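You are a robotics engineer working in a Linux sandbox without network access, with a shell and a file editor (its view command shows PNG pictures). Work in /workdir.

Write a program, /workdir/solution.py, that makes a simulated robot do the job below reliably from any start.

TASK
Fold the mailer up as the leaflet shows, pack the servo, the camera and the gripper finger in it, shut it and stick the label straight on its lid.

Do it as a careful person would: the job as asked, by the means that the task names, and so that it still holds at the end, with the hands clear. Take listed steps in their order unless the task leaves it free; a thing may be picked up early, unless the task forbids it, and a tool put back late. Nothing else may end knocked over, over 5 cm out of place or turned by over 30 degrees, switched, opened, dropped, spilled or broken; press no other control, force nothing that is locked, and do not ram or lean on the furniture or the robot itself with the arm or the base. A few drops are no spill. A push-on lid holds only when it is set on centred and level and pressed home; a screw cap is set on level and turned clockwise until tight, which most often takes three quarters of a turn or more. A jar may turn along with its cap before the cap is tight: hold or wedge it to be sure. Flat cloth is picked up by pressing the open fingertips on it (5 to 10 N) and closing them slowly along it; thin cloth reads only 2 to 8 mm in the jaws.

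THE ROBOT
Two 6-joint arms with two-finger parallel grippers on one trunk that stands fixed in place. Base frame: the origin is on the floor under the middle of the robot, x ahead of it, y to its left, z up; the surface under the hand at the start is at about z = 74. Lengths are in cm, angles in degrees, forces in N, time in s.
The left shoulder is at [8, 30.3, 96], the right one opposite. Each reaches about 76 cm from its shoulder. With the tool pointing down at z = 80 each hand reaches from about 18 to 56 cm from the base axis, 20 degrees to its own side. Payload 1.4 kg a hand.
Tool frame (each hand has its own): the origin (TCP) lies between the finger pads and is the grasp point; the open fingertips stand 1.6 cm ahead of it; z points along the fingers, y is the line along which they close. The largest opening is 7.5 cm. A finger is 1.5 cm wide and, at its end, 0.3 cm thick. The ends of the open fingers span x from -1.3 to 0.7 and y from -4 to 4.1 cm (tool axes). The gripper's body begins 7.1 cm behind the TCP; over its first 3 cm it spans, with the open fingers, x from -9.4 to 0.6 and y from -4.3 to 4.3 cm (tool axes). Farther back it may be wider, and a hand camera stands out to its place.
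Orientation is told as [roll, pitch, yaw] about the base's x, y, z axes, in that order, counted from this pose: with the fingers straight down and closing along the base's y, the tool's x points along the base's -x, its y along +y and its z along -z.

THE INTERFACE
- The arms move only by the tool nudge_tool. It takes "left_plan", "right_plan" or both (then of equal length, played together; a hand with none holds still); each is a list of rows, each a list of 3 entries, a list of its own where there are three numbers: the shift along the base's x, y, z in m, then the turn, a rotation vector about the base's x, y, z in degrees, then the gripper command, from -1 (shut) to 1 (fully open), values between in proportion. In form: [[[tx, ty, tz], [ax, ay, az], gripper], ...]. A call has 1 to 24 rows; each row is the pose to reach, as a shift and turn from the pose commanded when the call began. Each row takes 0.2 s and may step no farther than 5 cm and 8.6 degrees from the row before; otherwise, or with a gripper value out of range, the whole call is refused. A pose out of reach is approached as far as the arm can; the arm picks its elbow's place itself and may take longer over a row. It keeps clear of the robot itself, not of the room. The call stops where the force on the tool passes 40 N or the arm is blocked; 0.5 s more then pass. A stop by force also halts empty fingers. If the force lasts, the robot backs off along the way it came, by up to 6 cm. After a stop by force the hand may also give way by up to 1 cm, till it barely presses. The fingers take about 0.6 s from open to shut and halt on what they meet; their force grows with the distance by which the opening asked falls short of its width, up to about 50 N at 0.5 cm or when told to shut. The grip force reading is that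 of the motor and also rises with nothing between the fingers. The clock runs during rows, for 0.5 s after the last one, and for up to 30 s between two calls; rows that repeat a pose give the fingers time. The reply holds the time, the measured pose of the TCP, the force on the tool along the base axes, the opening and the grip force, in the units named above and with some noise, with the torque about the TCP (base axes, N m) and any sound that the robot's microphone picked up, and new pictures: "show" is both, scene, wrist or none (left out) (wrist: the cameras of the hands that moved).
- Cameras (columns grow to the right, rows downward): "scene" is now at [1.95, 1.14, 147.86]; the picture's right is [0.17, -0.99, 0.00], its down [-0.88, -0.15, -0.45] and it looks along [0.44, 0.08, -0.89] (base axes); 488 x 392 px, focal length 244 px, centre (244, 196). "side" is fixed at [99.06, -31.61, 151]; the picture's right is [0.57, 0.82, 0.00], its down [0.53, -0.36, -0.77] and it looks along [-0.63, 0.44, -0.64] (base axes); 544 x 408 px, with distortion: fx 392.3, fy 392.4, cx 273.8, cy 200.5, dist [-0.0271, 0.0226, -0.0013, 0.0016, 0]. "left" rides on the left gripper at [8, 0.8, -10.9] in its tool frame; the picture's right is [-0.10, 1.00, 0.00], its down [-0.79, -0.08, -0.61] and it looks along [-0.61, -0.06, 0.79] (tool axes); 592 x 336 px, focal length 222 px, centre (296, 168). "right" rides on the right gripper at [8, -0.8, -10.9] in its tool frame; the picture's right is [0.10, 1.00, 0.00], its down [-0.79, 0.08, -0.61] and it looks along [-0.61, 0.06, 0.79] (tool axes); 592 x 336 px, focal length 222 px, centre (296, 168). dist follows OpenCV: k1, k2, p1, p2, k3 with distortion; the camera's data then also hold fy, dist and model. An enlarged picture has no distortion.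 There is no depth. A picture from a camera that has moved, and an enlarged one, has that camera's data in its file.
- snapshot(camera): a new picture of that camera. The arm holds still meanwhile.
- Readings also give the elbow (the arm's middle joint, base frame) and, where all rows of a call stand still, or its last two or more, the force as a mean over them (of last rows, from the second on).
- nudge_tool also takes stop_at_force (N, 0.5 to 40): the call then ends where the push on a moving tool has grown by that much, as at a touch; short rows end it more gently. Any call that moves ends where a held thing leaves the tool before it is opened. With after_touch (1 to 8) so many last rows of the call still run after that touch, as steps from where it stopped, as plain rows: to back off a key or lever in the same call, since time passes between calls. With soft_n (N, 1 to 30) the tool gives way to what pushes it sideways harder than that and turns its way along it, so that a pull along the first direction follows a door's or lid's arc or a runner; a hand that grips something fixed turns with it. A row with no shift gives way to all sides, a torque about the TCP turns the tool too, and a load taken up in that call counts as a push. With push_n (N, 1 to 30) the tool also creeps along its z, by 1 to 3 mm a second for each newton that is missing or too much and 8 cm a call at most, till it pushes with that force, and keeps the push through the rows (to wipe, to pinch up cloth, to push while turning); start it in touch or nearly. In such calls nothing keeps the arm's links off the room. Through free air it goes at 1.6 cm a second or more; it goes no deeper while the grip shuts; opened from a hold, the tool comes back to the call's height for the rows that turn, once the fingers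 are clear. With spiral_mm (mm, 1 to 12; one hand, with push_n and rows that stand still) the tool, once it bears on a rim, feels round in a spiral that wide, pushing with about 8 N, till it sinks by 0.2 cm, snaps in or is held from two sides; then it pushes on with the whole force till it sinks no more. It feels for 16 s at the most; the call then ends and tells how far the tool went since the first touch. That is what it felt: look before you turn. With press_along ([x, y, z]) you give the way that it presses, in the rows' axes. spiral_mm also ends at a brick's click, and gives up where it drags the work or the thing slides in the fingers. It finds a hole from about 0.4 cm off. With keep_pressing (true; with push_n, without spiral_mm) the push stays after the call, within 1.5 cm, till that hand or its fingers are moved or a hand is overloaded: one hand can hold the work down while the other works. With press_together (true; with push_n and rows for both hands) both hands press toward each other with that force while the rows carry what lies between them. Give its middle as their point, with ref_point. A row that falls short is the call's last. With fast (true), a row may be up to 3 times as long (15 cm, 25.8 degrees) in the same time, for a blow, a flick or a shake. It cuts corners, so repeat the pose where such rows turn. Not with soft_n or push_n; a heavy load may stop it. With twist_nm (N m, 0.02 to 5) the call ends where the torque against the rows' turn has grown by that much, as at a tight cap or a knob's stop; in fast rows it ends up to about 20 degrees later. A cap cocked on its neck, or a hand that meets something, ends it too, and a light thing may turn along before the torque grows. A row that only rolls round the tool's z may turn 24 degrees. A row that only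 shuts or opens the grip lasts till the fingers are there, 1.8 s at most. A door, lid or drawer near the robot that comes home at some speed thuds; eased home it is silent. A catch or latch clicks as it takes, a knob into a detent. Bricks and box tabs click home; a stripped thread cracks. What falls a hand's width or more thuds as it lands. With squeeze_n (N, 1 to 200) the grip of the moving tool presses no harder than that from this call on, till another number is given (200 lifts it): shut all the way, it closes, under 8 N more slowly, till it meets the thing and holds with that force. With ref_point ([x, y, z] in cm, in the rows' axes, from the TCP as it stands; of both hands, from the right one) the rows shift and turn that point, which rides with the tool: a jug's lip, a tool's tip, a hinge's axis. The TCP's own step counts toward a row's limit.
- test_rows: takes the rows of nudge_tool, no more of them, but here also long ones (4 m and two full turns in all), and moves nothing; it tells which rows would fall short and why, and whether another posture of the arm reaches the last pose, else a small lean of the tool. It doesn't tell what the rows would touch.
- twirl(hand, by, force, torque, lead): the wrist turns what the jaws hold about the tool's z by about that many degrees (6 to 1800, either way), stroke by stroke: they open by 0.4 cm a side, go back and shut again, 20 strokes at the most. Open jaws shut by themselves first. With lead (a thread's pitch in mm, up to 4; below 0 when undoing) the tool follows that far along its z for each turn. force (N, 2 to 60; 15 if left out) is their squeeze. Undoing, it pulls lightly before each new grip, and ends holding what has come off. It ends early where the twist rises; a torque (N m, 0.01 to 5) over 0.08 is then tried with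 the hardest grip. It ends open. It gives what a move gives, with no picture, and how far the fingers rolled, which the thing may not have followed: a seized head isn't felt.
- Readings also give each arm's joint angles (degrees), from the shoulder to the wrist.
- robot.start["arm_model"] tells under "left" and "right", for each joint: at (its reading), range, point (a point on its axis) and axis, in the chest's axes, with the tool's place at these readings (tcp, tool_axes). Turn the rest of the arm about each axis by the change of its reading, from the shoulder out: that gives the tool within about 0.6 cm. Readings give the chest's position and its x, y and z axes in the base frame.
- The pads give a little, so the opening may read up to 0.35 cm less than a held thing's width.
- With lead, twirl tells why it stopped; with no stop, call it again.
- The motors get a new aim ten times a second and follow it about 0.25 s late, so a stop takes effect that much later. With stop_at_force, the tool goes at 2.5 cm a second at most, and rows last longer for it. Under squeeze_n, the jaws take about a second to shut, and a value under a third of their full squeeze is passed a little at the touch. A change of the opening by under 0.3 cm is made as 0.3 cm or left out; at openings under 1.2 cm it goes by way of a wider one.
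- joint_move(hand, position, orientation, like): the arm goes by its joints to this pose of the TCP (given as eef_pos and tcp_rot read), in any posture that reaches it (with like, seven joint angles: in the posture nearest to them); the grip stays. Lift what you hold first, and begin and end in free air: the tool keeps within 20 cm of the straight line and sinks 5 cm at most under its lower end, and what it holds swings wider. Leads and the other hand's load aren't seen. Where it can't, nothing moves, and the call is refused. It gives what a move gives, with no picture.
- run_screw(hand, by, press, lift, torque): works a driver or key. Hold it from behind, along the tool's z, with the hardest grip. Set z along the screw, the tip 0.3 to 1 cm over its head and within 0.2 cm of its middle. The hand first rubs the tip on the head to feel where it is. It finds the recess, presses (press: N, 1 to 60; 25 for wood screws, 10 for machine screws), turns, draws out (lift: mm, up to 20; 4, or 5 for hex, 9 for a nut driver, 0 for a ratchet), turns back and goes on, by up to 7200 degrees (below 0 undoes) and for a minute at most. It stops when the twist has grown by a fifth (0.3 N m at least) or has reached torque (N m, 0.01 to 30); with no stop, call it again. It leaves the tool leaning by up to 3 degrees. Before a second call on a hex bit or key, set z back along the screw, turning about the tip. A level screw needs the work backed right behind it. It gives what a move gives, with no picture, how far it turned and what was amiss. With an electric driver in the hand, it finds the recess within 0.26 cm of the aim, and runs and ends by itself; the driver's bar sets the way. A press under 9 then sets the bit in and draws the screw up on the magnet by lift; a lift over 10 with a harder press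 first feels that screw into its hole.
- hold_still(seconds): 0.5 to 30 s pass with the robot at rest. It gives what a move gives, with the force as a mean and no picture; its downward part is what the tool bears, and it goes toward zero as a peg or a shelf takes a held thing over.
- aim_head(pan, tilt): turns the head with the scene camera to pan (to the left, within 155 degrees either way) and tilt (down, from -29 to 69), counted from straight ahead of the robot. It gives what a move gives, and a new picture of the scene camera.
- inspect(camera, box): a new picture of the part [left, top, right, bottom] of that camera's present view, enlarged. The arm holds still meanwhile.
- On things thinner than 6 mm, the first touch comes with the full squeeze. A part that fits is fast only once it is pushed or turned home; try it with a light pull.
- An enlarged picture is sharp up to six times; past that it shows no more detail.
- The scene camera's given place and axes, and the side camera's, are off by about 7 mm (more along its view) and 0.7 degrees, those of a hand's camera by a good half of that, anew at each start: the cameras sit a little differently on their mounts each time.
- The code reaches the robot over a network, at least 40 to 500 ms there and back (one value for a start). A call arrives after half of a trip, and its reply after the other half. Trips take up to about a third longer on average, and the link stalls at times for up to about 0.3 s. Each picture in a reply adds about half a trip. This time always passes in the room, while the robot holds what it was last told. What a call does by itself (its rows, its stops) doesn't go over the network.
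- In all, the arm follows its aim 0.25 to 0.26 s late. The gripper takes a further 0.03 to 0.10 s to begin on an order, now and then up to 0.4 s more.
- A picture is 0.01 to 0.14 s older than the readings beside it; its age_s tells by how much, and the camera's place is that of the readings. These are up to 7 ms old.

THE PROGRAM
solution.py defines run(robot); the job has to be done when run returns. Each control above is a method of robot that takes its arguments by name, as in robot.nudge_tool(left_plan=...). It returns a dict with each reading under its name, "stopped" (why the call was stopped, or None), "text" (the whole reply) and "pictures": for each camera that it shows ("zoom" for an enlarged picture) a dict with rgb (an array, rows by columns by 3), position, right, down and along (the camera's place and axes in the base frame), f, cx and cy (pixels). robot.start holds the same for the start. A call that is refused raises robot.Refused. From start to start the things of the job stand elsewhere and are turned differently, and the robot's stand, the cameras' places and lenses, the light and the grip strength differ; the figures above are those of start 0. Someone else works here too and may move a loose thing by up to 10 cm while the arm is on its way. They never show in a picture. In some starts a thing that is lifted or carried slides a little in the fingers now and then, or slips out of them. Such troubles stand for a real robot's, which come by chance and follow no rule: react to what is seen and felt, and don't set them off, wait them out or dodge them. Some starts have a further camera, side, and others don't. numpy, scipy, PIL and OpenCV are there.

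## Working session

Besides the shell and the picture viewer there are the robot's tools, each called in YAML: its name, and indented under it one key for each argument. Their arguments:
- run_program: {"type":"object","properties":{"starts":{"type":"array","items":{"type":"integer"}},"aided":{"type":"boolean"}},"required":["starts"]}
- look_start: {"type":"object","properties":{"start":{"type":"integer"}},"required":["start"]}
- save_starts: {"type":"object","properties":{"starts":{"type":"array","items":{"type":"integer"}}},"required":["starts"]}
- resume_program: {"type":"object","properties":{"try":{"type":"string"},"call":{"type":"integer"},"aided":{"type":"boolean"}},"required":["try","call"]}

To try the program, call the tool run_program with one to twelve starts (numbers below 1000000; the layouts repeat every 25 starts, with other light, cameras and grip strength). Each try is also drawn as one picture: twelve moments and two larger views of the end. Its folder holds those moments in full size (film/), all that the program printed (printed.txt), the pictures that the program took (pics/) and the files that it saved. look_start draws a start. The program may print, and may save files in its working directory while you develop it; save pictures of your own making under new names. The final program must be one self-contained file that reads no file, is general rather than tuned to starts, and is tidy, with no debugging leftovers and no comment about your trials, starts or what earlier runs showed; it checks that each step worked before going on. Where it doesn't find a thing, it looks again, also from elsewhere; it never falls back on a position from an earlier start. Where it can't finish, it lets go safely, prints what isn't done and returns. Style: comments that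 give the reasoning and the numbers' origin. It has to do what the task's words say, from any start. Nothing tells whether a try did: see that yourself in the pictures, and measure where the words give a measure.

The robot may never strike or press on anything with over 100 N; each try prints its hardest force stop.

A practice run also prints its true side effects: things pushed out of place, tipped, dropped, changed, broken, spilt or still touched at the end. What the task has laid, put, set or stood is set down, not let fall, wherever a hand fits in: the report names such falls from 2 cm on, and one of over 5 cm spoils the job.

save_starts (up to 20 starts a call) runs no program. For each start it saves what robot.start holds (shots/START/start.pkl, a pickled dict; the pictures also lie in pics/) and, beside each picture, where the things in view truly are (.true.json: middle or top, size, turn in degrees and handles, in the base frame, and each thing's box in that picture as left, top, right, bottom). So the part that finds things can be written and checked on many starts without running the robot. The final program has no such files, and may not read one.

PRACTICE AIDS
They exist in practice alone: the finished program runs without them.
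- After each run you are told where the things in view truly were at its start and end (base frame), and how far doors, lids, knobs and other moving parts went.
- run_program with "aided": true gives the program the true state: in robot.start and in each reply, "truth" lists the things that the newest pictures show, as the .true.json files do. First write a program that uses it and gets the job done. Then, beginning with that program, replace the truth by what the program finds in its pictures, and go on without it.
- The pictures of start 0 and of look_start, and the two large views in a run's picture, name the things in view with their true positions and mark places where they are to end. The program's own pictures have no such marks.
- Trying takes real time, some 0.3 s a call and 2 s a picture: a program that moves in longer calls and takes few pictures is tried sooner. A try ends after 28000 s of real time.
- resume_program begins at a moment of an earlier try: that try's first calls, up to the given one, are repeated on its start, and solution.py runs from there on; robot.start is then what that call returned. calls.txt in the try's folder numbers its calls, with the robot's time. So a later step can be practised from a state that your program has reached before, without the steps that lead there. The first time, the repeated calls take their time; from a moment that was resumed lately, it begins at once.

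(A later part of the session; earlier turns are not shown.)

```bash
cd /workdir/src; cat p6.py; cat harness.py
```

```text
# ---------------------------------------------------------------- packing, shutting, labelling

TRIES = 3           # for each step
LID_TOP = 6.9       # of the shut lid
# The right arm's postures, as joint angles, with its fingers level and with them pointing down.
WRIST_LEVEL, WRIST_DOWN = (10, 10, 140, -50, 12, 105), (20, 27, 99, 30, 70, -61)
LABEL_U = 2.5       # where the leaflet shows the label on the lid, its long side from front to back


def on_lid(lid, back=0, lift=0):
    """A point `back` from the lid's front crease and `lift` over it, with the lid that far down from upright."""
    return vec(0, 6.15, 6.95) + (11.94 - back) * vec(0, -sin(lid), cos(lid)) + lift * vec(0, cos(lid), sin(lid))


def on_flap(lid, bend, radius):
    return on_lid(lid) + radius * vec(0, -sin(lid + bend), cos(lid + bend))


class Job(Folder):
    """Packs the box, shuts it and labels it."""

    label_in_hand = False

    def in_box(self, frame):
        return np.all(np.abs(apply(inv(self.M), frame[:3, 3])[:2]) < (9, 6))

    def pack(self, name):
        u = BERTHS[name][0]
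        for _ in range(5):
            self.centre_box()
            self.find_spare(name, self.spares[name][:2, 3])
            if self.in_box(self.spares[name]):
                return
            way = self.packing_grip(name, self.spares[name])
            if way is None:
                self.set_aside(name, footprint(self.M, [box(-20, 20, -14, 14)]))
            elif self.take(name, way):
                break
        else:
            raise Failed(f'the {name} could not be taken')
        _, near, v = way

        def berth(side=u):
            return self.M @ flat(side, v, 0, CARD)

        # High up, the hand keeps away from the lid as far as the spare's front end allows.
        held = inv(grip_frame(name, np.eye(4), way[0]))
        front_end = v + min(apply(held, raised(outline, 0))[:, 1].min() for outline in SPARES[name]['outline'])
        offset = max(-2.5, -5 - front_end)
        # Low over the table for as long as can be; then over the side wall and in.
        # The way there leads round the lid's wing, from which even the hand's camera is clear at u = -31.
        now = self.arms.aim['left']
        side, back, _ = apply(inv(self.M), now.T[:3, 3])
        around = [now.but(min(0, -31 - side) * self.M[:3, 0])] if back > -4 else []
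        self.carry(around + [over(berth(u), near, 0, 3.5, -2) for u in (-26, -17)], swing=8)
        self.look()
        self.carry([over(berth(-16), near, 0, OVER_WALL, -2.5), over(berth(0.8 * u), near, 0, OVER_WALL, offset)])
        if self.look():
            self.carry(over(berth(0.8 * u), near, 0, OVER_WALL, offset))
        self.carry(over(berth(), near, 0, 3, 0.25 * offset), step=2.5)
        self.check_follows('left', most=1.2)
        gap = self.set_down(berth(), near)
        self.spares[name] = berth() @ held
        self.go(left=[over(berth(0.8 * u), near, gap, 9, -2.5), over(berth(-15), near, gap, 12, -4)])

    def check_packed(self):
        """All three must lie inside; one that is seen elsewhere on the table is packed again."""
        self.centre_box()
        view = self.zoom(self.M[:3, 3] + 2 * Z, 15)
        for name in SPARES:
            score, frame = spot_spare(view, name, self.M[:2, 3] - 11, self.M[:2, 3] + 11)
            if score < LIKELY or not self.in_box(frame):
                self.pack(name)

    def wing(self, hand, bend, gap, back=0, push=0, lid=0, out=42):
        s = SIDE[hand]
        frame = self.M @ about(vec(0, 6.15, 6.95), U, lid)
        point = s * (8.72 + 4.4 * cos(bend)), 6.15 - 4.4 * sin(bend), 15.1
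        return aim(frame, point, turn(Z, -s * bend) @ lean(hand, out, 0, 90), gap, tip=TCP).but(back=back, push=-push * Z)

    def bend_wings(self):
        """Both hands turn the wings in, and by them lower the lid till they enter the box."""
        self.go(**{h: self.at([SIDE[h] * 21, 2, 22], lean(h, 35, 0, 70), 3.5) for h in HANDS}, step=4.5, swing=8)
        self.approach(lambda: {h: self.wing(h, 0, 3.5, 7) for h in HANDS})
        self.both(self.wing, [(0, 3.5)])
        self.both(self.wing, [(0, 0)], hold=2)
        for hand in HANDS:
            self.check_grip(hand)
        self.both(self.wing, [(bend, 0, 0, 1) for bend in (20, 35, 55, 70, 82, 94)], step=1.5)
        self.folds.update(each('wing', 90))
        self.both(self.wing, [(94, 0, 0, 2.5, lid) for lid in (5, 10, 15, 20, 25, 30, 34, 38)], step=1.5)
        self.folds['lid'] = 38
        self.check_follows(*HANDS)

    def backstop(self, push=0, off=0, z=4.8, u=1):
        """The left hand behind the back wall, which keeps the box from sliding away."""
        return self.at([u, 6.75 + off, z], lean('left', 54, -14, 90), 0, [0, -push, 0])

    def get_behind(self):
        if apart(self.arms.aim['left'].T, self.backstop().T)[0] > 2:
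            self.go(left=[self.at([-16, 8, 12], lean('left', 38, -3, 80), 0), self.backstop(0, 2.2, 8, -3), self.backstop(0, 1.5)])
        self.go(left=self.backstop(0, 0.1), step=1)

    def bend_flap(self):
        """The right hand takes the tuck flap from the side and bends it down; the left lets go of its wing."""
        def flap(lid, bend, gap, back=0, push=(0, 0)):
            along = vec(0, -sin(lid + bend), cos(lid + bend))
            dip = np.interp(lid + bend, [38, 65, 100], [4.5, 3, 1.5])
            R = turn(Z, -1.5 * back) @ tool(vec(-cos(dip), 0, -sin(dip)), along)
            return self.at(on_flap(lid, bend, 3.6) + (8.3 + back) * U, R, gap, [0, push[0], -push[1]], TCP)

        def let_go(hand):
            self.go(**{hand: self.wing(hand, 90, 1.5, lid=38)}, hold=1)
            self.go(**{hand: self.wing(hand, 90, 1.5, 3.3, lid=38, out=34)})

        self.go(right=self.wing('right', 91, 0, lid=38), left=self.wing('left', 93, 0, push=5, lid=38))
        let_go('right')
        self.go(right=self.at([16, -7, 15], lean('right', 25, 50, 20), 3))
        self.go(right=self.arms.by_joints('right', flap(38, 0, 3, 6), WRIST_LEVEL))
        self.go(right=flap(38, 0, 3))
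        self.pinch('right', flap(38, 0, 0))
        self.go(right=flap(38, 0, 0, push=(0, 1)), left=self.wing('left', 91, 0, lid=38))
        let_go('left')
        self.go(left=self.at([-16, -7, 14], lean('left', 25, 45, 25), 3))
        self.get_behind()
        for lid, bend, push in ((40, 22, 2), (42, 50, 2), (42, 75, 2), (42, 104, 2), (40, 75, 1), (38, 52, 0)):
            self.go(right=flap(lid, bend, 0, push=(push, push / 2)), left=self.backstop(0.8 * push),
                    step=1.5, hold=1, trim=0.6)
        self.check_grip('right')
        self.go(right=flap(37, 49, 2.5), left=self.backstop(0, 0.3), hold=2)
        self.go(right=flap(37, 49, 2.5, 8))
        self.folds.update(lid=35, flap=46)

    def look_at_lid(self):
        """The lid stands edge on to the scene camera, so the right hand looks from the side.

        Tells whether the flap's tip is behind the front wall.
        """
        self.go(right=self.arms.by_joints('right', self.at([21, -4, 19], lean('right', 14, 12, 90), 7.5), WRIST_DOWN))
        self.look()
        self.folds = likeliest_folds(self.snap('right'), self.M, self.folds, {'lid': (24, 90), 'flap': (12, 126)})
        tip = on_flap(self.folds['lid'], self.folds['flap'], 6.16)
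        return tip[1] > -7 and tip[2] < 8

    def tuck_flap(self):
        """One finger on the flap and one on the lid steer the flap behind the front wall."""
        def astride(lid, bend, radius=4.3, lift=0, push=(0, 0), more=0):
            lower = on_flap(lid, bend, radius) + (0.14 + more) * vec(0, cos(lid + bend), sin(lid + bend))
            span = on_lid(lid, 2.6, 0.14 + lift + more) - lower
            gap, near = min(7.5, norm(span)), max(12, heading(span[1:]))
            return self.at(lower + vec(1, gap / 2 * cos(near), gap / 2 * sin(near)), lean('right', 12, near, 90),
                           gap, [0, push[0], -push[1]])

        for _ in range(3):
            if self.look_at_lid():
                return
            lid, bend = self.folds['lid'], self.folds['flap']
            if lid > 58:
                raise Failed('the flap lies outside the front wall')
            self.get_behind()
            self.go(right=astride(lid, bend, lift=2).but(back=5))
            self.go(right=astride(lid, bend, lift=2).but(back=1), trim=0.6)
            for low, flap, *more in ((38, 50, 4.3, 2, (0, 0.5)), (41, 65, 4.3, 1.5, (0.5, 1.5)),
                                     (44, 80, 4.3, 0.8, (1.5, 2.5)), (46, 95, 4.3, 0.3, (2.5, 2.5)),
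                                     (48, 108, 4.3, 0, (3, 2.5)), (51, 118, 4.3, 0, (2.5, 2.5)), (58, 118, 4.2, 0, (2, 3)),
                                     (64, 116, 3.9, 0, (2, 3)), (70, 112, 3.3, 0, (2, 3))):
                self.go(right=astride(max(low, lid), flap, *more), left=self.backstop(0.6 * more[2][0]),
                        step=0.7, hold=1, trim=0.6)
            self.go(right=astride(70, 112, 3.3, more=0.8), left=self.backstop(0, 0.5), hold=2)
            self.go(right=astride(70, 112, 3.3, more=1.5).but(back=5, shift=6 * Z))
            self.folds.update(lid=64, flap=108)
        raise Failed('the flap does not go behind the front wall')

    def press_lid(self):
        def finger(lid, push, lift=0):
            return self.at(on_lid(lid, 2, 0) + vec(1, 0, 0.2 + lift), lean('right', 20, 10, 90), 0, [0, 0, -push])

        lid = self.folds['lid']
        self.get_behind()
        self.go(right=[finger(lid, 0, 6), finger(lid, 0, 1)], left=self.backstop(0, 0.5))
        self.go(right=[finger(max(lid, low), push) for low, push in ((72, 2), (80, 4), (88, 6), (90, 15))], step=0.7, hold=2)
        self.folds.update(lid=90, flap=90)
        shut = self.arms.miss('right')[2] < 0.4
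        self.go(right=[finger(90, 0), finger(90, 0, 6)], left=[self.backstop(0, 1), self.backstop(0, 1.5, 10, -5)], ramp=5)
        self.go(left=self.at([-19, -4, 17], lean('left', 20, 20, 70), 2), step=4.5)
        if not (self.look_at_lid() and shut and self.folds['lid'] > 83):
            raise Failed('the lid is not shut')
        self.folds.update(lid=90, flap=90)

    def take_label(self):
        """The lower finger lifts the label's free end; then the fingers shut on it and peel it off."""
        def low(v, z, gap):
            return aim(self.label, vec(0, v, z) + gap / 2 * vec(0, cos(33), sin(33)), lean('right', 0, 33, 90), gap)

        if self.label_in_hand:
            return
        for _ in range(3):
            self.find_label()
            self.go(right=[low(-6, 11, 4), low(-6.5, 4, 4)], step=4.5, swing=8, hold=1)
            # The hand's own camera tells where the label lies to the fingers, also in height.
            seen, share = fit_label(self.snap('right'), self.label, 0.03)
            if share > 0.4:
                break
            self.go(right=low(-6, 11, 4))
            self.park('right')
        else:
            raise Failed('the hand\'s camera does not see the label')
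        self.label = seen
        self.go(right=low(-5.4, -1.2, 4))
        self.go(right=low(-5.2, -1.2, 4), trim=0.8)
        self.go(right=low(-3.6, -1.2, 4), step=0.5, trim=0.6)
        self.go(right=[low(-3.3, -0.5, 4), low(-2.85, 0, 4)], step=0.3, trim=0.6)
        self.go(right=[low(-2.8, -0.2, gap) for gap in (3.3, 2.6, 2, 1.4, 0.8, 0)], hold=2, trim=0.3)
        self.go(right=[low(v, z, 0) for v, z in ((-2.2, 1.5), (-1.3, 3), (-0.3, 4.5), (0.5, 6))], step=0.5)
        self.label_in_hand = True
        self.go(right=low(0.5, 10, 0), step=1.5)

    def stick_label(self):
        """Lays the label's far end on the lid, pins it there with the left hand, lets go and dabs it down."""
        def holding(v, z, gap=0):
            return aim(self.M @ pose([LABEL_U, 0, LID_TOP]) @ amend, vec(0, v, z) + gap / 2 * vec(0, cos(68), sin(68)),
                       lean('right', 0, 68, 90), gap)

        def dab(v, z, push=0, u=LABEL_U):
            return self.at([u, v, LID_TOP + z], lean('left', 30, -5, 90), 0, [0, 0, -push])

        amend = np.eye(4)
        self.go(right=self.at([18, -3, 18], lean('right', 0, 45, 90), 0))
        self.look()
        self.approach(lambda: dict(right=holding(-1.8, 6), left=dab(5, 7, u=-11)))
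        for _ in range(3):
            self.go(right=holding(-1.8, 4.6), trim=0.8, hold=1)
            # The label may lie askew in the fingers. It hangs by 29 degrees, its middle 2.4 from the fingertips.
            straight = self.M @ pose([LABEL_U, -1.8, LID_TOP + 4.6], turn(U, -29)) @ pose([0, 2.4, 0])
            seen, share = spot_held_label(self.zoom(straight[:3, 3], 10), straight)
            if share < 0.3:
                self.label_in_hand = False
                raise Failed('the label is not in the hand')
            u, _, yaw = place(inv(self.M) @ seen)
            if abs(u - LABEL_U) < 0.5 and abs(yaw) < 1.5:
                break
            amend = flat(0, 0, -yaw, 0) @ pose([LABEL_U - u, 0, 0]) @ amend
        for v, z in ((-1.75, 2.4), (-2.05, 1.3), (-2.15, 0.6)):
            self.go(right=holding(v, z), step=0.4, trim=0.6)
        self.go(left=[dab(5, 7, u=-5), dab(3, 3), dab(3, 0.5)], step=2)
        self.go(left=dab(3, 0, 4), step=0.3, hold=1)
        self.label_in_hand = False
        self.go(right=holding(-2.15, 0.6, 1), hold=2)
        self.go(right=holding(-5.5, 0.9, 1), step=0.5)
        self.go(right=self.at([12, -7, 13], lean('right', 0, 50, 90), 1), step=2)
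        # Wiping would drag the box along.
        last = 3
        for v in (0.5, -1.5, -3.2):
            self.go(left=[dab(last, 1), dab(v, 1), dab(v, 0, 6)], step=1, ramp=3, hold=1)
            last = v
        self.go(left=[dab(last, 0), dab(last, 5), dab(0, 9, u=-15)])
        self.park()
        frame, share = fit_label(self.zoom(apply(self.M, [0, 0, LID_TOP]), 13), self.M @ pose([LABEL_U, 0, LID_TOP]), 0.003)
        if share < 0.4:
            raise Failed('the label is not on the lid')

    def back_off(self):
        """Takes all force off, puts back a spare that is held, and draws both hands back along their fingers."""
        for hand in HANDS:
            self.arms.aim[hand] = Aim(self.arms.true(hand), self.arms.aim[hand].gap)
        with suppress(Failed):
            self.put_back()
        for hand in HANDS:
            now = self.arms.aim[hand]
            gap = 0 if hand == 'right' and self.label_in_hand else min(7.5, self.arms.gap(hand) + 1.2)
            with suppress(Failed):
                self.go(**{hand: now.but(gap=gap)}, hold=2, options=dict(squeeze_n=200))
        for hand in HANDS:
            now = self.arms.aim[hand]
            for way in (now.but(back=5), now.but(back=5, shift=6 * Z)) if now.T[2, 3] < TABLE + 20 else ():
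                with suppress(Failed):
                    self.go(**{hand: way})
        with suppress(Failed):
            self.park()

    def steps(self):
        """What is to be done, each with the moves that do it. A step that fails is begun anew."""
        def side(hand):
            return [partial(move, hand) for move in (self.raise_side_wall, self.roll_inner_wall, self.seat_inner_wall)]

        return [('measuring the blank', [self.calibrate]), ('finding the things', [self.survey]),
                ('laying the blank straight', [self.lay_straight, self.calibrate_in_place, self.lay_straight]),
                ('bending the inner walls', [self.bend_inner_walls]),
                ('raising the front wall', [self.raise_front_wall]),
                *((f'folding the {h} front ear', [partial(self.fold_front_ear, h)]) for h in HANDS[::-1]),
                *((f'folding the {h} back ear', [partial(self.fold_back_ear, h)]) for h in HANDS),
                ('folding the right side', [self.raise_back_wall, *side('right'), self.change_holder]),
                ('folding the left side', [self.hold_right_wall, *side('left'), self.slide_box]),
                *((f'packing the {name}', [partial(self.pack, name)]) for name in SPARES),
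                ('checking what is packed', [self.check_packed]),
                ('bending the wings', [self.bend_wings]), ('bending the flap', [self.bend_flap]),
                ('shutting the lid', [self.tuck_flap, self.press_lid]), ('sticking the label on', [self.take_label, self.stick_label])]


def run(robot):
    job = Job(robot)
    steps = job.steps()
    for done, (what, moves) in enumerate(steps):
        for _ in range(TRIES):
            try:
                for move in moves:
                    move()
                break
            except (Failed, robot.Refused) as trouble:
                print(f'Trouble in {what}: {trouble}.')
                with suppress(robot.Refused):
                    job.back_off()
        else:
            print('Not done: ' + ', '.join(what for what, _ in steps[done:]) + '.')
            return
    print('The mailer is folded, packed, shut and labelled.')


# ======== development harness
import pickle,glob,os,time,traceback,sys
np.set_printoptions(legacy='1.25',suppress=True,precision=1,linewidth=250)
LOG=open('log.txt','w',buffering=1)
def log(*a): print(*a,file=LOG)
SHORT={'mailer front wall':'F','mailer back wall':'B','mailer lid':'lid','mailer tuck flap':'flap'}
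MINE={'front':'F','back':'B','lid':'lid','flap':'flap'}
for sd in HANDS:
    for a,m,b_ in (('front ear','front ear','fe'),('back ear','back ear','be'),('outer wall','wall','o'),('wall top','rim','t'),('inner wall','inner','i'),('lid wing','wing','w')):
        SHORT[f'mailer {sd} {a}']=MINE[f'{sd} {m}']=sd[0].upper()+b_
class Proxy:
    def __init__(s,robot,n=0): s.robot=robot; s.start=robot.start; s.Refused=robot.Refused; s.n=n; s.truth={}; s.shown={}; s.t=0; s.pics=[]; s.text=''
    def __getattr__(s,name):
        def f(**k):
            r=getattr(s.robot,name)(**k); s.n+=1; s.t=r.get('t',s.t)
            for t in r.get('truth') or []: s.truth[t['name']]=t
            s.text=s.text*(name=='joint_move')+' '.join(l[:110] for l in r['text'].split('\n') if l and not l.startswith(('t:','left_','right_','chest','head','left joints allow','right joints allow','truth','taken','stops so')) and 'times; it has' not in l and 'Enlarged' not in l)
            for c,p in (r.get('pictures') or {}).items(): s.pics.append((s.n,c,p))
            return r
        return f
    def news(s):
        o=''
        for k,t in s.truth.items():
            if k in SHORT:
                if abs(t['now']-s.shown.get(k,0))>2.5: s.shown[k]=t['now']; o+=f" {SHORT[k]}={t['now']:.0f}"
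            elif k in ('mailer','label',*SPARES):
                v=vec(*t['centre'],t['yaw']/4,t['tilt']/4)
                if np.abs(v-s.shown.get(k,0)).max()>0.35: s.shown[k]=v; o+=f" {k[:3].upper()}({v[0]:.1f},{v[1]:.1f},{v[2]-74:.1f},{t['yaw']:.0f}"+(f",t{t['tilt']})" if t['tilt'] else ')')
        return o
def caller():
    return ''
    names=[f.name for f in traceback.extract_stack() if f.name not in ('go','both','against','<lambda>','caller','look','approach','pinch','carry','dev_run','run','<module>','attempt','take_','step')]
    return names[-1][:14] if names else ''
def _go(self,**k):
    P=self.arms.robot
    try: return Bench.go(self,**k)
    finally:
        o=''; F=self.M if self.M is not None else AHEAD
        for h in HANDS:
            if h in k:
                R=F[:3,:3].T; f=lambda v,p:','.join(f'{x:.{p}f}' for x in v)
                o+=f" {h[0]}[{f(apply(inv(F)@self.arms.true(h),self.arms.aim[h].tip),1)}] e[{f(R@self.arms.miss(h),1)}] F[{f(R@self.arms.force(h),0)}] g{self.arms.gap(h):.2f}"
        log(P.n,caller(),o.replace('-0.0','0').replace('0.0','0').replace('-0,','0,').replace('-0]','0]'),P.news(),P.text)
Job.go=_go
def _look(self,loose=None):
    P=self.arms.robot; moved=Bench.look(self,loose); t=P.truth.get('mailer')
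    err=place(self.M)-[*t['centre'][:2],t['yaw']] if t else np.zeros(3); err[2]=wrap(err[2])
    log(P.n,'LOOK',place(self.M),'err',err,'n',self.dbg,'moved' if moved else '',{MINE[k]:round(self.folds.get(k,0)) for k in loose or ()} or '')
    return moved
_fit=fit_mailer
def fit_mailer(*a,**k):
    r=_fit(*a,**k); Job.dbg=r[2]; return r
Job.look=_look
_lal=Job.look_at_lid
def lal(self):
    r=_lal(self); log('   LID',self.folds['lid'],self.folds['flap'],r); return r
Job.look_at_lid=lal
_spot=spot_spare
def spot_spare(view,name,low,high):
    s,F=_spot(view,name,low,high); t=PROXY.truth.get(name)
    err=place(F)-[*t['centre'][:2],t['yaw']] if t else np.zeros(3); err[2]=wrap(err[2])
    log(PROXY.n,'SPOT',name,f'{s:.2f}',place(F),'err',err); return s,F
_fl=fit_label
def fit_label(view,frame,rise):
    F,s=_fl(view,frame,rise); t=PROXY.truth.get('label')
    log(PROXY.n,'LABEL',f'{s:.2f}',place(F),f'{F[2,3]:.2f}',(t['centre'],t['yaw']) if t else ''); return F,s
_fr=fit_robot
def fit_robot(models,scene,shots,touches,M):
    r=_fr(models,scene,shots,touches,M); log('TOUCH',vec(*[(r[0][h].forward(q)@inv(models[h].forward(q))@T@pose(TIP))[2,3]-74.28 for h,q,T in touches])); t=PROXY.truth.get('mailer')
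    log('CAL',place(r[2]),(t['centre'],t['yaw']) if t else '',r[3],{h:models[h].at-r[0][h].at for h in HANDS}); return r
def dev_run(robot,resume=None,until=None,tries=1,shots=()):
    """resume: (run folder, step number)"""
    global PROXY
    first=(0,0); states={}; key=lambda k:k if isinstance(k,tuple) else (k,0)
    if resume:
        states=pickle.load(open(f'/workdir/runs/{resume[0]}/states.pkl','rb')); states={key(k):v for k,v in states.items()}; first=key(resume[1]); n,blob=states[first]; states={k:v for k,v in states.items() if k<=first}
        PROXY=Proxy(robot,n); job=Job.__new__(Job); d=pickle.loads(blob); arms=Arms.__new__(Arms); arms.__dict__=d.pop('arms'); job.__dict__=d; job.arms=arms; arms.robot=PROXY
        if 'left_eef_pos' in robot.start: arms.reply=robot.start
        def rebuild(cls,dd): o=cls.__new__(cls); o.__dict__=dd; return o
        arms.model={h:rebuild(Chain,c) for h,c in arms.model.items()}; arms.chain={h:rebuild(Chain,c) for h,c in arms.chain.items()}; arms.aim={h:rebuild(Aim,c) for h,c in arms.aim.items()}
        job.overview=job.overview and rebuild(View,job.overview)
    else: PROXY=Proxy(robot); job=Job(PROXY)
    job.dbg=0
    def keep(i):
        d=dict(job.__dict__); a=dict(job.arms.__dict__); a.pop('robot'); a['reply']={k:v for k,v in a['reply'].items() if k!='pictures'}
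        for k in ('model','chain','aim'): a[k]={h:v.__dict__ for h,v in a[k].items()}
        d['arms']=a; d['overview']=job.overview and job.overview.__dict__; d.pop('dbg',0)
        states[i]=(PROXY.n,pickle.dumps(d)); pickle.dump(states,open('states.pkl','wb'))
    del job.dbg
    try:
        for i,(what,moves) in enumerate(job.steps()):
            if i<first[0]: continue
            if i==until: keep((i,0)); break
            for k in range(tries):
                try:
                    for j,move in enumerate(moves):
                        if k==0 and (i,j)<first: continue
                        if (i,j) not in states or k==0: keep((i,j))
                        log(f'=== {i},{j} {what} call {PROXY.n} t {PROXY.t:.0f}',time.strftime('%H:%M:%S'))
                        move()
                    break
                except (Failed,robot.Refused) as e:
                    log('FAILED',repr(e)); 
                    if k==tries-1: raise
                    job.back_off()
        log(f'=== end call {PROXY.n} t {PROXY.t:.0f}',time.strftime('%H:%M:%S'))
    except Exception as e:
        log(traceback.format_exc()[-700:] if not isinstance(e,Failed) else ''); print('STOP',repr(e))
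    log('STATE',' '.join(f"{SHORT[k]}={t['now']:.0f}" for k,t in PROXY.truth.items() if k in SHORT))
def shot(job,cam='side',margin=13,at=(0,0,4),name=''):
    P=job.arms.robot; pic=P.robot.snapshot(camera=cam)['pictures'][cam]; P.n+=1
    if cam in ('side','scene'):
        v=View(pic); c=v.project(apply(job.M,at)); h,w=pic['rgb'].shape[:2]; r=margin*v.f/norm(apply(job.M,at)-v.T[:3,3])
        b=[c[0]-r,c[1]-r*h/w,c[0]+r,c[1]+r*h/w]; pic=P.inspect(camera=cam,box=[int(max(x,0)) for x in b])['pictures']['zoom']
    cv2.imwrite(f'z{P.n:03d}_{cam}{name}.png',(255*(pic['rgb'][:,:,::-1]/255.)**0.65).astype(np.uint8))
```

```bash
cd /workdir/src; cat p3.py p4.py
```

```text
# ---------------------------------------------------------------- looking and keeping clear

ROOM = Chart((0, -80), (100, 80), 0.5)
AHEAD = flat(39, 0, -90)     # the mailer's frame when it lies straight before the robot
PLATE = 15.5                 # the robot's own base plate reaches this far ahead, and this high


def hand_points(gap):
    """Points on a hand's fingers, body, camera and wrist, in the tool's frame."""
    points = [(x, s * (gap / 2 + np.interp(z, [-7.1, 1.6], [1.8, 0.3])), z)
              for s in (-1, 1) for z in np.arange(1.6, -7.1, -1)
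              for x in np.linspace(np.interp(z, [-4.5, -3.4, 1.6], [-9.4, -5, -0.6]), 0.65, 5)]
    points += itertools.product(np.linspace(-9.4, 0.6, 5), (-4.3, 0, 4.3), (-7.1, -10.1))
    points += itertools.product((6.3, 10.3), (-2.9, 2.9), (-10.5, -14.5))
    points += itertools.product((-7.9, -0.9), (-3.5, 3.5), (-15, -20))
    return np.array(points)


def footprint(frame, outlines, margin=0):
    """The cells of ROOM under outlines that are given in `frame`."""
    image = np.zeros(ROOM.shape, np.uint8)
    for outline in outlines:
        paint(image, ROOM.pixel(apply(frame, raised(outline, 0))))
    return grown(image, round(margin / ROOM.cell)) > 0


class Bench:
    """The robot at its table: where things are, and where a hand may go."""

    def __init__(self, robot):
        self.arms = Arms(robot)
        self.mount = {camera: np.eye(4) for camera in HANDS + ('scene',)}
        self.overview = None             # the scene camera's last whole picture
        self.M, self.folds = None, {}    # the mailer's frame and how far its creases are bent
        self.spares = {}                 # the frames of the spares
        self.label = None                # the label's frame on its feeder
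        self.edge = None                 # x of the table's front edge
        self.fixtures = np.zeros(ROOM.shape)

    def at(self, *arguments, **more):
        return aim(self.M, *arguments, **more)

    def go(self, **paths):
        return self.arms.go(**paths)

    def both(self, make, waypoints, **how):
        waypoints = list(waypoints)
        return self.go(**{h: [make(h, *w) for w in waypoints] for h in HANDS}, **how)

    def park(self, *hands, gap=0):
        """Out of the scene camera's sight of the table."""
        self.go(**{h: aim(AHEAD, [SIDE[h] * 38, -14, 26], lean(h, 0, 8, 10), gap) for h in hands or HANDS},
                step=4.5, swing=8)

    def view(self, camera, picture):
        view = View(picture)
        view.T = view.given @ self.mount[camera]
        if camera in HANDS:
            view.T = self.arms.correction(camera) @ view.T
        return view

    def snap(self, camera):
        return self.view(camera, self.arms.call('snapshot', camera=camera)['pictures'][camera])

    def turn_head(self, pan, tilt):
        self.overview = self.view('scene', self.arms.call('aim_head', pan=pan, tilt=tilt)['pictures']['scene'])

    def zoom(self, points, margin):
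        """An enlarged picture of the scene camera with `margin` cm around these points."""
        view, points = self.overview, np.atleast_2d(points)
        pixels = view.project(points, view.given @ self.mount['scene'])
        size = np.array(view.red.shape[::-1])
        spare = margin * view.f / norm(points.mean(0) - view.T[:3, 3])
        low, high = pixels.min(0) - spare, pixels.max(0) + spare
        span = size * np.clip(((high - low) / size).max(), 1 / 6, 1)
        corner = np.clip((low + high - span) / 2, 0, size - span)
        box_in_view = np.r_[corner, corner + span].astype(int).tolist()
        return self.view('scene', self.arms.call('inspect', camera='scene', box=box_in_view)['pictures']['zoom'])

    def mailer_view(self):
        return self.zoom(carried(folded(self.M, self.folds), EDGE_PANEL, EDGE_POINT), 7)

    def look(self, loose=None):
        """Measures the mailer's place and the creases in `loose` (name: lowest, highest angle).

        Tells whether the mailer lies elsewhere than was thought.
        """
        loose = loose or {}
        view = self.mailer_view()
        seeds = [self.M]
        for reach in (13, 30):
            score, rough = spot_mailer(view, self.M, self.folds, range(-32, 33, 4), reach)
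            if score > 0.5 and max(np.divide(apart(rough, self.M), (1.2, 5))) > 1:
                seeds.append(rough)
            fits = [fit_mailer(view, M, likeliest_folds(view, M, self.folds, loose), loose) for M in seeds]
            M, folds, count = max(fits, key=lambda fit: fit[2])
            if count >= 30:
                moved = max(np.divide(apart(M, self.M), (0.7, 3))) > 1
                self.M, self.folds = M, folds
                return moved
            view = self.snap('scene')
        raise Failed('the mailer is not where it was')

    def approach(self, make, loose=None, **how):
        """Goes to the hovering aims that `make` gives, and follows if the mailer was moved meanwhile."""
        for _ in range(3):
            self.go(**make(), **how)
            if not self.look(loose):
                return

    def find_blank(self):
        """Looks for the flat blank, turning the head if it is not in plain sight."""
        for pan, tilt in ((0, 62), (-20, 58), (20, 58)):
            self.turn_head(pan, tilt)
            score, self.M = spot_mailer(self.overview, flat(45, 0, 0), {}, range(0, 360, 4), 35)
            if score > 1:
                view = self.mailer_view()
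                self.M, _, count = fit_mailer(view, self.M, {}, reaches=(16, 8, 4, 2.5))
                if count >= 40:
                    return view
        raise Failed('the mailer is not to be seen')

    def calibrate(self, station=None, touches=()):
        """Learns where hands and cameras truly are from pictures of the flat blank, taken around `station`."""
        # Five poses near those of the work that differ in every joint: u, v, z, out, near, roll.
        poses = ((20, -6, 16, 0, 0, 25), (18, 0, 13, 14, 0, 90), (23, 6, 19, -8, 15, 105),
                 (15, -3, 14, 25, 28, 35), (23, 0, 20, -8, 0, 60))
        self.park(gap=7.5)
        self.find_blank()
        if station is None:
            # The hands keep to the blank's side of the table, but clear of the leaflet and the feeder.
            station = flat(39, np.clip(self.M[1, 3], -4, 4), -90)
        shots = []
        for u, v, z, *attitude in poses:
            reply = self.go(**{h: aim(station, [SIDE[h] * u, v, z], lean(h, *attitude), 7.5) for h in HANDS},
                            step=4.5, swing=8, hold=1, options=dict(show='wrist'))
            shots += [(h, self.arms.angles(h), self.arms.read(h), self.arms.gap(h), View(reply['pictures'][h]))
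                      for h in HANDS]
        before = self.M
        self.park()
        scene = self.find_blank()
        if max(np.divide(apart(before, self.M), (0.4, 1.5))) > 1:
            raise Failed('the mailer was moved while the cameras measured it')
        chains, mount, M, counts = fit_robot(self.arms.model, scene, shots, touches, self.M)
        if min(sum(counts[1::2]), sum(counts[2::2])) < 150:
            raise Failed('the hands\' cameras do not agree on the mailer\'s outline')
        self.arms.chain, self.mount, self.M = chains, mount, flat(*place(M))
        self.overview.T = self.overview.given @ mount['scene']
        for h in HANDS:
            self.arms.aim[h] = Aim(self.arms.true(h), 0)

    def find_spare(self, name, around=None):
        """Looks for a spare with the scene camera, then with the left hand's from several places."""
        areas = [(around - 14, around + 14)] if around is not None else []
        areas += [(vec(16, y - 32), vec(68, y + 32)) for y in (31, -10)]
        found = []
        for low, high in areas:
            found.append(spot_spare(self.zoom(raised([low, high], TABLE), 0), name, low, high))
            if found[-1][0] > SURE:
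                break
        guess = place(max(found, key=lambda f: f[0])[1])
        for x, y in ((max(guess[0] + 3, 25), guess[1]), (42, 40), (40, 15), (30, -5)):
            above = aim(flat(x, y, -90), [0, 0, 25], lean('left', 0, -8), 0)
            if max(score for score, _ in found) <= SURE and self.reaches('left', above):
                self.go(left=above, step=4.5, swing=8)
                found.append(spot_spare(self.snap('left'), name, (16, y - 25), (68, y + 25)))
        score, frame = max(found, key=lambda f: f[0])
        if score < LIKELY:
            raise Failed(f'the {name} is not to be seen')
        self.spares[name] = frame

    def find_label(self):
        for attempt in range(3):
            score, frame = spot_label(self.snap('scene'), (15, -70), (80, 20))
            if score > 1.3:
                self.label, share = fit_label(self.zoom(frame[:3, 3], 10), frame, 0.003)
                if share > 0.5:
                    return
            self.park('right')
            self.turn_head(-12 * (attempt + 1), 62)
        raise Failed('the label is not to be seen')

    def survey(self):
        """Finds the spares, the label, the table's front edge and all that stands fixed on it."""
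        view = self.overview
        colour = view.from_above(ROOM)
        table = cv2.morphologyEx(colour['table'].astype(np.uint8), cv2.MORPH_OPEN, np.ones((5, 5)))
        self.edge = np.percentile([row.argmax() for row in table if row.any()], 30) * ROOM.cell
        other = ~colour['table'] & ~footprint(self.M, OUTLINES, 1.5)
        for name in SPARES:
            self.find_spare(name)
            other &= ~footprint(self.spares[name], [disc(0, 0, 6.5)])
        self.find_label()
        feeder = np.vstack([apply(self.label, raised(FEEDER, z)) for z in (0, TABLE - LABEL_LEVEL)])
        hidden = view.on_level(view.project(feeder), TABLE)[:, :2].astype(np.float32)
        other &= ~footprint(np.eye(4), [cv2.convexHull(hidden)[:, 0]], 2.5)
        self.raise_fixtures(cv2.morphologyEx(other.astype(np.uint8), cv2.MORPH_OPEN, np.ones((7, 7))))

    def raise_fixtures(self, solid):
        """Takes all that is not table to rise from its near edge as the leaflet does, by 1.35 in 1."""
        for i in range(1, ROOM.shape[1]):
            self.fixtures[:, i] = solid[:, i] * (self.fixtures[:, i - 1] + 1.35 * ROOM.cell)
        self.fixtures[:, :int((self.edge + 2) / ROOM.cell)] = 0
        self.fixtures[:, :int(PLATE / ROOM.cell)] = PLATE

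    def heights(self, margin, spares=SPARES, mailer=True, slack=0):
        """How high things stand over each cell of ROOM: each widened by `margin`, the fixtures lowered by `slack`."""
        heights = np.maximum(self.fixtures - slack, (LABEL_LEVEL - TABLE) * footprint(self.label, [FEEDER, LABEL]))
        for name in spares:
            heights = np.maximum(heights, SPARE_HEIGHT * footprint(self.spares[name], SPARES[name]['outline']))
        for T, outline in zip(folded(self.M, self.folds), OUTLINES) if mailer else ():
            top = apply(T, raised(outline, 0))[:, 2].max() - TABLE
            if top > 1:
                heights = np.maximum(heights, top * footprint(T, [outline]))
        return grown(heights, round(margin / ROOM.cell))

    def from_shoulder(self, hand, point):
        return point[:2] - self.arms.chain[hand].point[0, :2]

    def reaches(self, hand, goal):
        """Whether the arm gets there from its usual posture with 6 degrees left in each joint."""
        chain = self.arms.chain[hand]
        start = aim(AHEAD, [SIDE[hand] * 22, 0, 10], lean(hand, 0, 10), 0).T
        q = chain.at
        for share in (0, 0.35, 0.7, 1):
            q, reached = chain.solve(between(start, goal.T, share), q, 25 if share == 1 else 5)
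        return reached and np.abs(q[:, None] - chain.range).min() > 6

    def fits(self, hand, goals, heights):
        """Whether the hand is clear of all things at these aims, and reaches them."""
        for goal in goals:
            points = apply(goal.T, hand_points(goal.gap))
            under = ROOM.at(heights, points)
            if (points[:, 2] - TABLE < np.where(under > 0, under + 0.3, -0.3)).any():
                return False
        return all(self.reaches(hand, goal) for goal in goals)


# ---------------------------------------------------------------- handling the spares

# Where each spare is packed: its u, and the ways to hold it as (turned about, lean, v of the
# fingertips). With these leans the wide side of the fingers just passes the back wall and
# their straight side the front wall, and each spare stays 2 cm clear of the tuck flap's way.
BERTHS = {'servo': (-4.8, [(0, 22, -1.2), (180, 29, -0.1), (0, 29, -0.2), (0, 16, -2), (180, 36, 1.4)]),
          'camera': (0.6, [(about_face, n, v) for n, v in ((22, -1.2), (29, -0.2), (16, -2)) for about_face in (0, 180)]),
          'gripper finger': (5.2, [(0, 20, -1.6), (0, 15, -2), (180, 39, 2.2)])}
OVER_WALL = 11       # the walls are 7.1 high, and a spare that tips in the fingers hangs 3.5 lower
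GRIP_LEVEL = 0.45    # of the fingertips over what the spare lies on


def grip_frame(name, frame, about_face):
    """A frame at the place to grip a spare, with v along its length."""
    return frame @ flat(*SPARES[name]['grips'][about_face // 180], about_face - 90, 0)


def over(frame, near, gap, z=0, v=0, push=0):
    """The left hand z above the grip at `frame`."""
    return aim(frame, [0, v, GRIP_LEVEL + z], lean('left', 0, near), gap, [0, 0, -push])


class Carrier(Bench):
    """Takes up spares with the left hand and sets them down."""

    held = None    # the spare in the left hand: its name, where it was gripped and the hand's lean

    def grips(self, name, frame, ways, slack=0):
        """Those of the ways (turned about, lean, ...) in which the hand gets at a spare at `frame`."""
        heights = self.heights(0.5, set(self.spares) - {name}, slack=slack)
        gap = SPARES[name]['width'] + 3.2
        for way in ways:
            G = grip_frame(name, frame, way[0])
            if self.fits('left', [over(G, way[1], gap), over(G, way[1], gap, 7)], heights):
                yield way

    def packing_grip(self, name, frame):
        return next(self.grips(name, frame, BERTHS[name][1]), None)

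    def take(self, name, way, wary=True):
        """Grips a spare and lifts it 3.5 cm; False if it lies elsewhere than was thought."""
        about_face, near = way[:2]
        width = SPARES[name]['width']

        def hover(z, gap=width + 3.2):
            return over(grip_frame(name, self.spares[name], about_face), near, gap, z)

        def still_there():
            was = self.spares[name]
            score, seen = spot_spare(self.snap('left'), name, was[:2, 3] - 9, was[:2, 3] + 9)
            if score > SURE and apart(seen, was)[0] < 2:
                # The hand's own camera tells the place better, the scene camera the direction.
                self.spares[name] = flat(*place(seen)[:2], place(was)[2])
            return not wary or score > 1.5 and apart(seen, was)[0] < 2

        self.go(left=[hover(13), hover(7)], step=4.5, swing=8, hold=1)
        if still_there():
            self.go(left=hover(2.8), hold=1)
            if still_there():
                self.go(left=hover(0), step=1, trim=0.8)
                self.go(left=hover(0, 0), hold=5, trim=0.3, options=dict(squeeze_n=30))
                if 1.2 < self.arms.gap('left') < width + 1:
                    self.held = name, grip_frame(name, self.spares[name], about_face), near
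                    self.carry(hover(3.5, 0), step=1.5)
                    return True
                self.go(left=hover(0), hold=2, options=dict(squeeze_n=200))
        self.go(left=hover(13))
        self.park('left')
        before = self.spares[name]
        self.find_spare(name, before[:2, 3])
        return wary and apart(before, self.spares[name])[0] < 1 and self.take(name, way, wary=False)

    def carry(self, path, **how):
        self.go(left=path, carrying=True, **how)
        if self.arms.gap('left') < 1.2:
            raise Dropped(f'the {self.held[0]} slipped out')

    def set_down(self, G, near):
        """Lowers what is held till it bears on the ground, lets go and rises."""
        self.carry(over(G, near, 0, 1.5), step=2)
        self.carry(over(G, near, 0, 0, push=3), step=0.5, trim=0.8, hold=1)
        gap = self.arms.gap('left') + 1.1
        self.go(left=over(G, near, gap), hold=2, trim=0.01, options=dict(squeeze_n=200))
        self.held = None
        self.go(left=over(G, near, gap, 3), step=1.5)
        return gap

    def put_back(self):
        """Returns a spare that is still in the hand to where it was taken."""
        if self.held and self.arms.gap('left') > 1.2:
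            _, G, near = self.held
            now = self.arms.aim['left']
            level = max(3.5, OVER_WALL * (norm(now.T[:2, 3] - self.M[:2, 3]) < 15))
            self.carry([now.but(max(0, TABLE + 2 + level - now.T[2, 3]) * Z), over(G, near, 0, level)])
            self.set_down(G, near)
        self.held = None

    def set_aside(self, name, keep_out):
        """Moves a spare to the nearest free place outside `keep_out` where it can be taken for packing."""
        taken = (self.heights(1.5, set(self.spares) - {name}) > 0) | keep_out | footprint(self.M, OUTLINES, 2)
        others = [frame[:3, 3] for other, frame in self.spares.items() if other != name]
        # Beyond y = 22 the hand stays clear of the wings of the upright lid.
        spots = [flat(x, y, yaw) for x in np.arange(max(self.edge + 6, 29), 60, 2) for y in range(22, 62, 2)
                 for yaw in (0, 30, -30) if min(norm(vec(x, y, TABLE) - p) for p in others) > 8]
        spots = [F for F in spots if not (taken & footprint(F, SPARES[name]['outline'], 0.5)).any()]
        spots.sort(key=lambda F: apart(F, self.spares[name])[0] + 0.2 * abs(place(F)[2]) + 0.5 * abs(F[0, 3] - 42))
        ways = [(about_face, near) for near in (20, 8, -5, 33, -17, -27, 41) for about_face in (0, 180)]
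        # Where a spare lies hard by the leaflet, the fingers may brush that.
        for way in itertools.chain(*(self.grips(name, self.spares[name], ways, slack) for slack in (0, 2, 4))):
            for spot in spots[:60]:
                spot = spot @ flat(0, 0, way[0], 0)
                if any(self.grips(name, spot, [way])) and self.packing_grip(name, spot):
                    if self.take(name, way):
                        G = grip_frame(name, spot, way[0])
                        self.carry(over(G, way[1], 0, 3.5), swing=8)
                        gap = self.set_down(G, way[1])
                        self.spares[name] = spot
                        self.go(left=over(G, way[1], gap, 12), step=4.5)
                    return
        raise Failed(f'there is no way to move the {name} aside')


# ---------------------------------------------------------------- laying the blank straight

HUB = vec(0, 4.5, 0)    # the blank needs the least room when it turns about this point


class Dragger(Carrier):
    """Slides the flat blank under two pressing fingertips to where both hands can fold it."""

    work = fold_place = None

    def choose_work_place(self):
        """Straight before the robot, as far aside as the feeder and the leaflet demand.

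        The finger that lifts the front wall needs 15.5 cm of table before the floor's middle;
        once that wall is up, 9.2 cm do. The hands reach 31 cm to each side.
        """
        blocked = self.heights(0.5, (), mailer=False) > 0

        def best(x):
            # The farther away the blank lies, the more the left hand, which holds it, needs it on its side.
            liked = np.clip(self.M[1, 3], -2 + 0.8 * max(0, x - 40), 2 + 0.4 * max(0, x - 40))

            def cost(W):
                room = footprint(W, OUTLINES + [box(-31, 31, -2, 10), box(-27.5, 27.5, -14, 10)])
                return (room & blocked)[:, int(self.edge / ROOM.cell):].sum() + abs(W[1, 3] - liked)

            return min((flat(x, y, -90) for y in range(-4, 12)), key=cost)

        self.work, self.fold_place = best(max(40, self.edge + 15.5)), best(max(38.5, self.edge + 9.2))

    def route(self):
        """Frames from the blank to the work place, by the detour that passes things best."""
        blocked = self.heights(1.5, (), mailer=False) > 0
        spares = [footprint(frame, SPARES[name]['outline'], 1.5) for name, frame in self.spares.items()]
        start, end = apply(self.M, HUB), apply(self.work, HUB)
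        twist = wrap(place(self.work)[2] - place(self.M)[2])
        routes = []
        for angle in (twist, twist - 360 * np.sign(twist)) if abs(twist) > 110 else (twist,):
            for detour in itertools.product(range(-9, 10, 3), range(-15, 16, 3), [0]):
                count = int(max(abs(angle) / 5, (norm(end - start) + 2 * norm(detour)) / 2, 2))
                frames = []
                for share in np.linspace(0, 1, count + 1):
                    hub = start + share * (end - start) + np.array(detour) * min(1, 4 * share, 4 - 4 * share)
                    frames.append(flat(*hub[:2], place(self.M)[2] + share * angle) @ pose(-HUB))
                points = np.vstack([apply(F, EDGE_POINT[::2]) for F in frames[1:]])
                hubs = np.array([apply(F, HUB)[0] for F in frames])
                # The hub must stay well on the table and within the hands' reach.
                stray = np.clip(self.edge + 12 - hubs, 0, None).max() + np.clip(hubs - 54, 0, None).max()
                cost = (3 * ROOM.at(blocked, points).sum() + 12 * sum(ROOM.at(s, points).any() for s in spares)
                        + 20 * stray + 1.5 * norm(detour) + abs(angle) / 6)
                routes.append((cost, frames))
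        return min(routes, key=lambda route: route[0])[1]

    def pressing(self, hand, frame, point, z=0, push=(0, 0, 0)):
        """Shut fingertips on a point of the blank, leaning toward the shoulder as the distance asks."""
        spot = apply(frame, point)
        away = self.from_shoulder(hand, spot)
        radial = flat(*spot[:2], heading(away) - 90)
        tilt = np.clip(12 + 2.4 * (norm(away) - 46), 12, 39)
        return aim(radial, [0, 0, CARD + z], lean(hand, 0, tilt), 0, radial[:3, :3].T @ push)

    def holds(self, frames, heights):
        """Two points on the card, far apart, that the hands can follow through these frames."""
        middle = frames[len(frames) // 2]
        card = grown((~footprint(middle, OUTLINES, 0.5)).astype(np.uint8), 4) == 0
        hub = apply(middle, HUB)
        options = itertools.product((0, 4, 8), (13, 11, 9.5), (0, 20, -20, 40, -40))
        for pull, half, slant in sorted(options, key=lambda o: o[0] - 2 * o[1] + abs(o[2]) / 8):
            centre = hub + pull * unit(vec(36, 0, TABLE) - hub + 1e-3 * U)
            spots = {h: centre + SIDE[h] * half * vec(sin(slant), -cos(slant), 0) for h in HANDS}
            points = {h: apply(inv(middle), spot) for h, spot in spots.items()}
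            goals = {h: [self.pressing(h, F, points[h]) for F in (frames[0], middle, frames[-1])] for h in HANDS}
            gaps = [cdist(apply(a.T, hand_points(0)), apply(b.T, hand_points(0))).min() for a, b in zip(*goals.values())]
            if (all(ROOM.at(card, spot) for spot in spots.values()) and min(gaps) > 4
                    and all(goal.T[0, 3] > self.edge + 2 for h in HANDS for goal in goals[h])
                    and all(self.fits(h, goals[h], heights) for h in HANDS)):
                return points
        return None

    def stroke(self, route):
        """Drags the blank along the route, by up to 70 degrees."""
        heights = self.heights(1, mailer=False)
        count = max(i for i in range(len(route)) if abs(wrap(place(route[1])[2] - place(route[0])[2])) * i <= 70)
        while (points := self.holds(route[:count + 1], heights)) is None:
            count = int(count * 0.7)
            if not count:
                raise Failed('the hands find no hold on the blank')
        self.go(**{h: [self.pressing(h, self.M, points[h], z) for z in (13, 3)] for h in HANDS}, step=4.5, swing=8)
        before = self.M
        if not (self.look() and apart(before, self.M)[0] > 2):
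            # 4 N on each finger grip the card; its drag on the table is about 0.6 of that.
            self.go(**{h: self.pressing(h, route[0], points[h], 0, -4 * Z) for h in HANDS}, step=0.8)
            paths = {h: [self.pressing(h, F, p, 0, 2.4 * unit(apply(F, p) - apply(last, p) + 1e-6) - 4 * Z)
                         for last, F in zip(route, route[1:count + 1])] for h, p in points.items()}
            self.go(**paths, step=2.4, ramp=5, hold=1)
            self.M = route[count]
        self.go(**{h: [self.pressing(h, self.M, points[h], z) for z in (0.3, 11)] for h in HANDS}, step=4, ramp=5)

    def lay_straight(self):
        self.choose_work_place()
        zone = np.any([footprint(F, OUTLINES + [box(-29, 29, -2, 4)], 1.5) for F in (self.work, self.fold_place)], 0)
        for _ in range(14):
            # What is left then is made up when both hands hold the blank by its inner walls.
            there = max(np.divide(apart(self.M, self.work), (3, 8))) < 1
            route = [self.M] if there else self.route()
            swept = np.any([zone] + [footprint(F, OUTLINES, 1) for F in route], 0)
            in_way = [n for n, F in self.spares.items() if (footprint(F, SPARES[n]['outline']) & swept).any()]
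            if in_way:
                self.set_aside(max(in_way, key=lambda n: self.spares[n][1, 3]), swept)
            elif there:
                return
            else:
                self.stroke(route)
                self.look()
        raise Failed('the blank does not come to the work place')

    def calibrate_in_place(self):
        """Measures anew where the work is done; touching the blank tells the hands' height best."""
        def finger(hand, u, v, z, push=0):
            return self.at([SIDE[hand] * u, v, CARD + z], lean(hand, 8), 0, [0, 0, -push])

        touches = []
        self.approach(lambda: {h: finger(h, 21, 0, 12) for h in HANDS}, step=4.5, swing=8)
        for spot in ((21, 0), (12.5, 1), (12, -7.5)):
            self.both(finger, [(*spot, 3), (*spot, 1.3)], step=4)
            self.both(finger, [(*spot, 0), (*spot, 0, 5)], step=0.5, hold=1)
            touches += [(h, self.arms.angles(h), self.arms.read(h)) for h in HANDS]
            self.both(finger, [(*spot, 0.3), (*spot, 3)], ramp=5)
        self.both(finger, [(16, -6, 13)], step=4.5)
        self.calibrate(self.work, touches)
```

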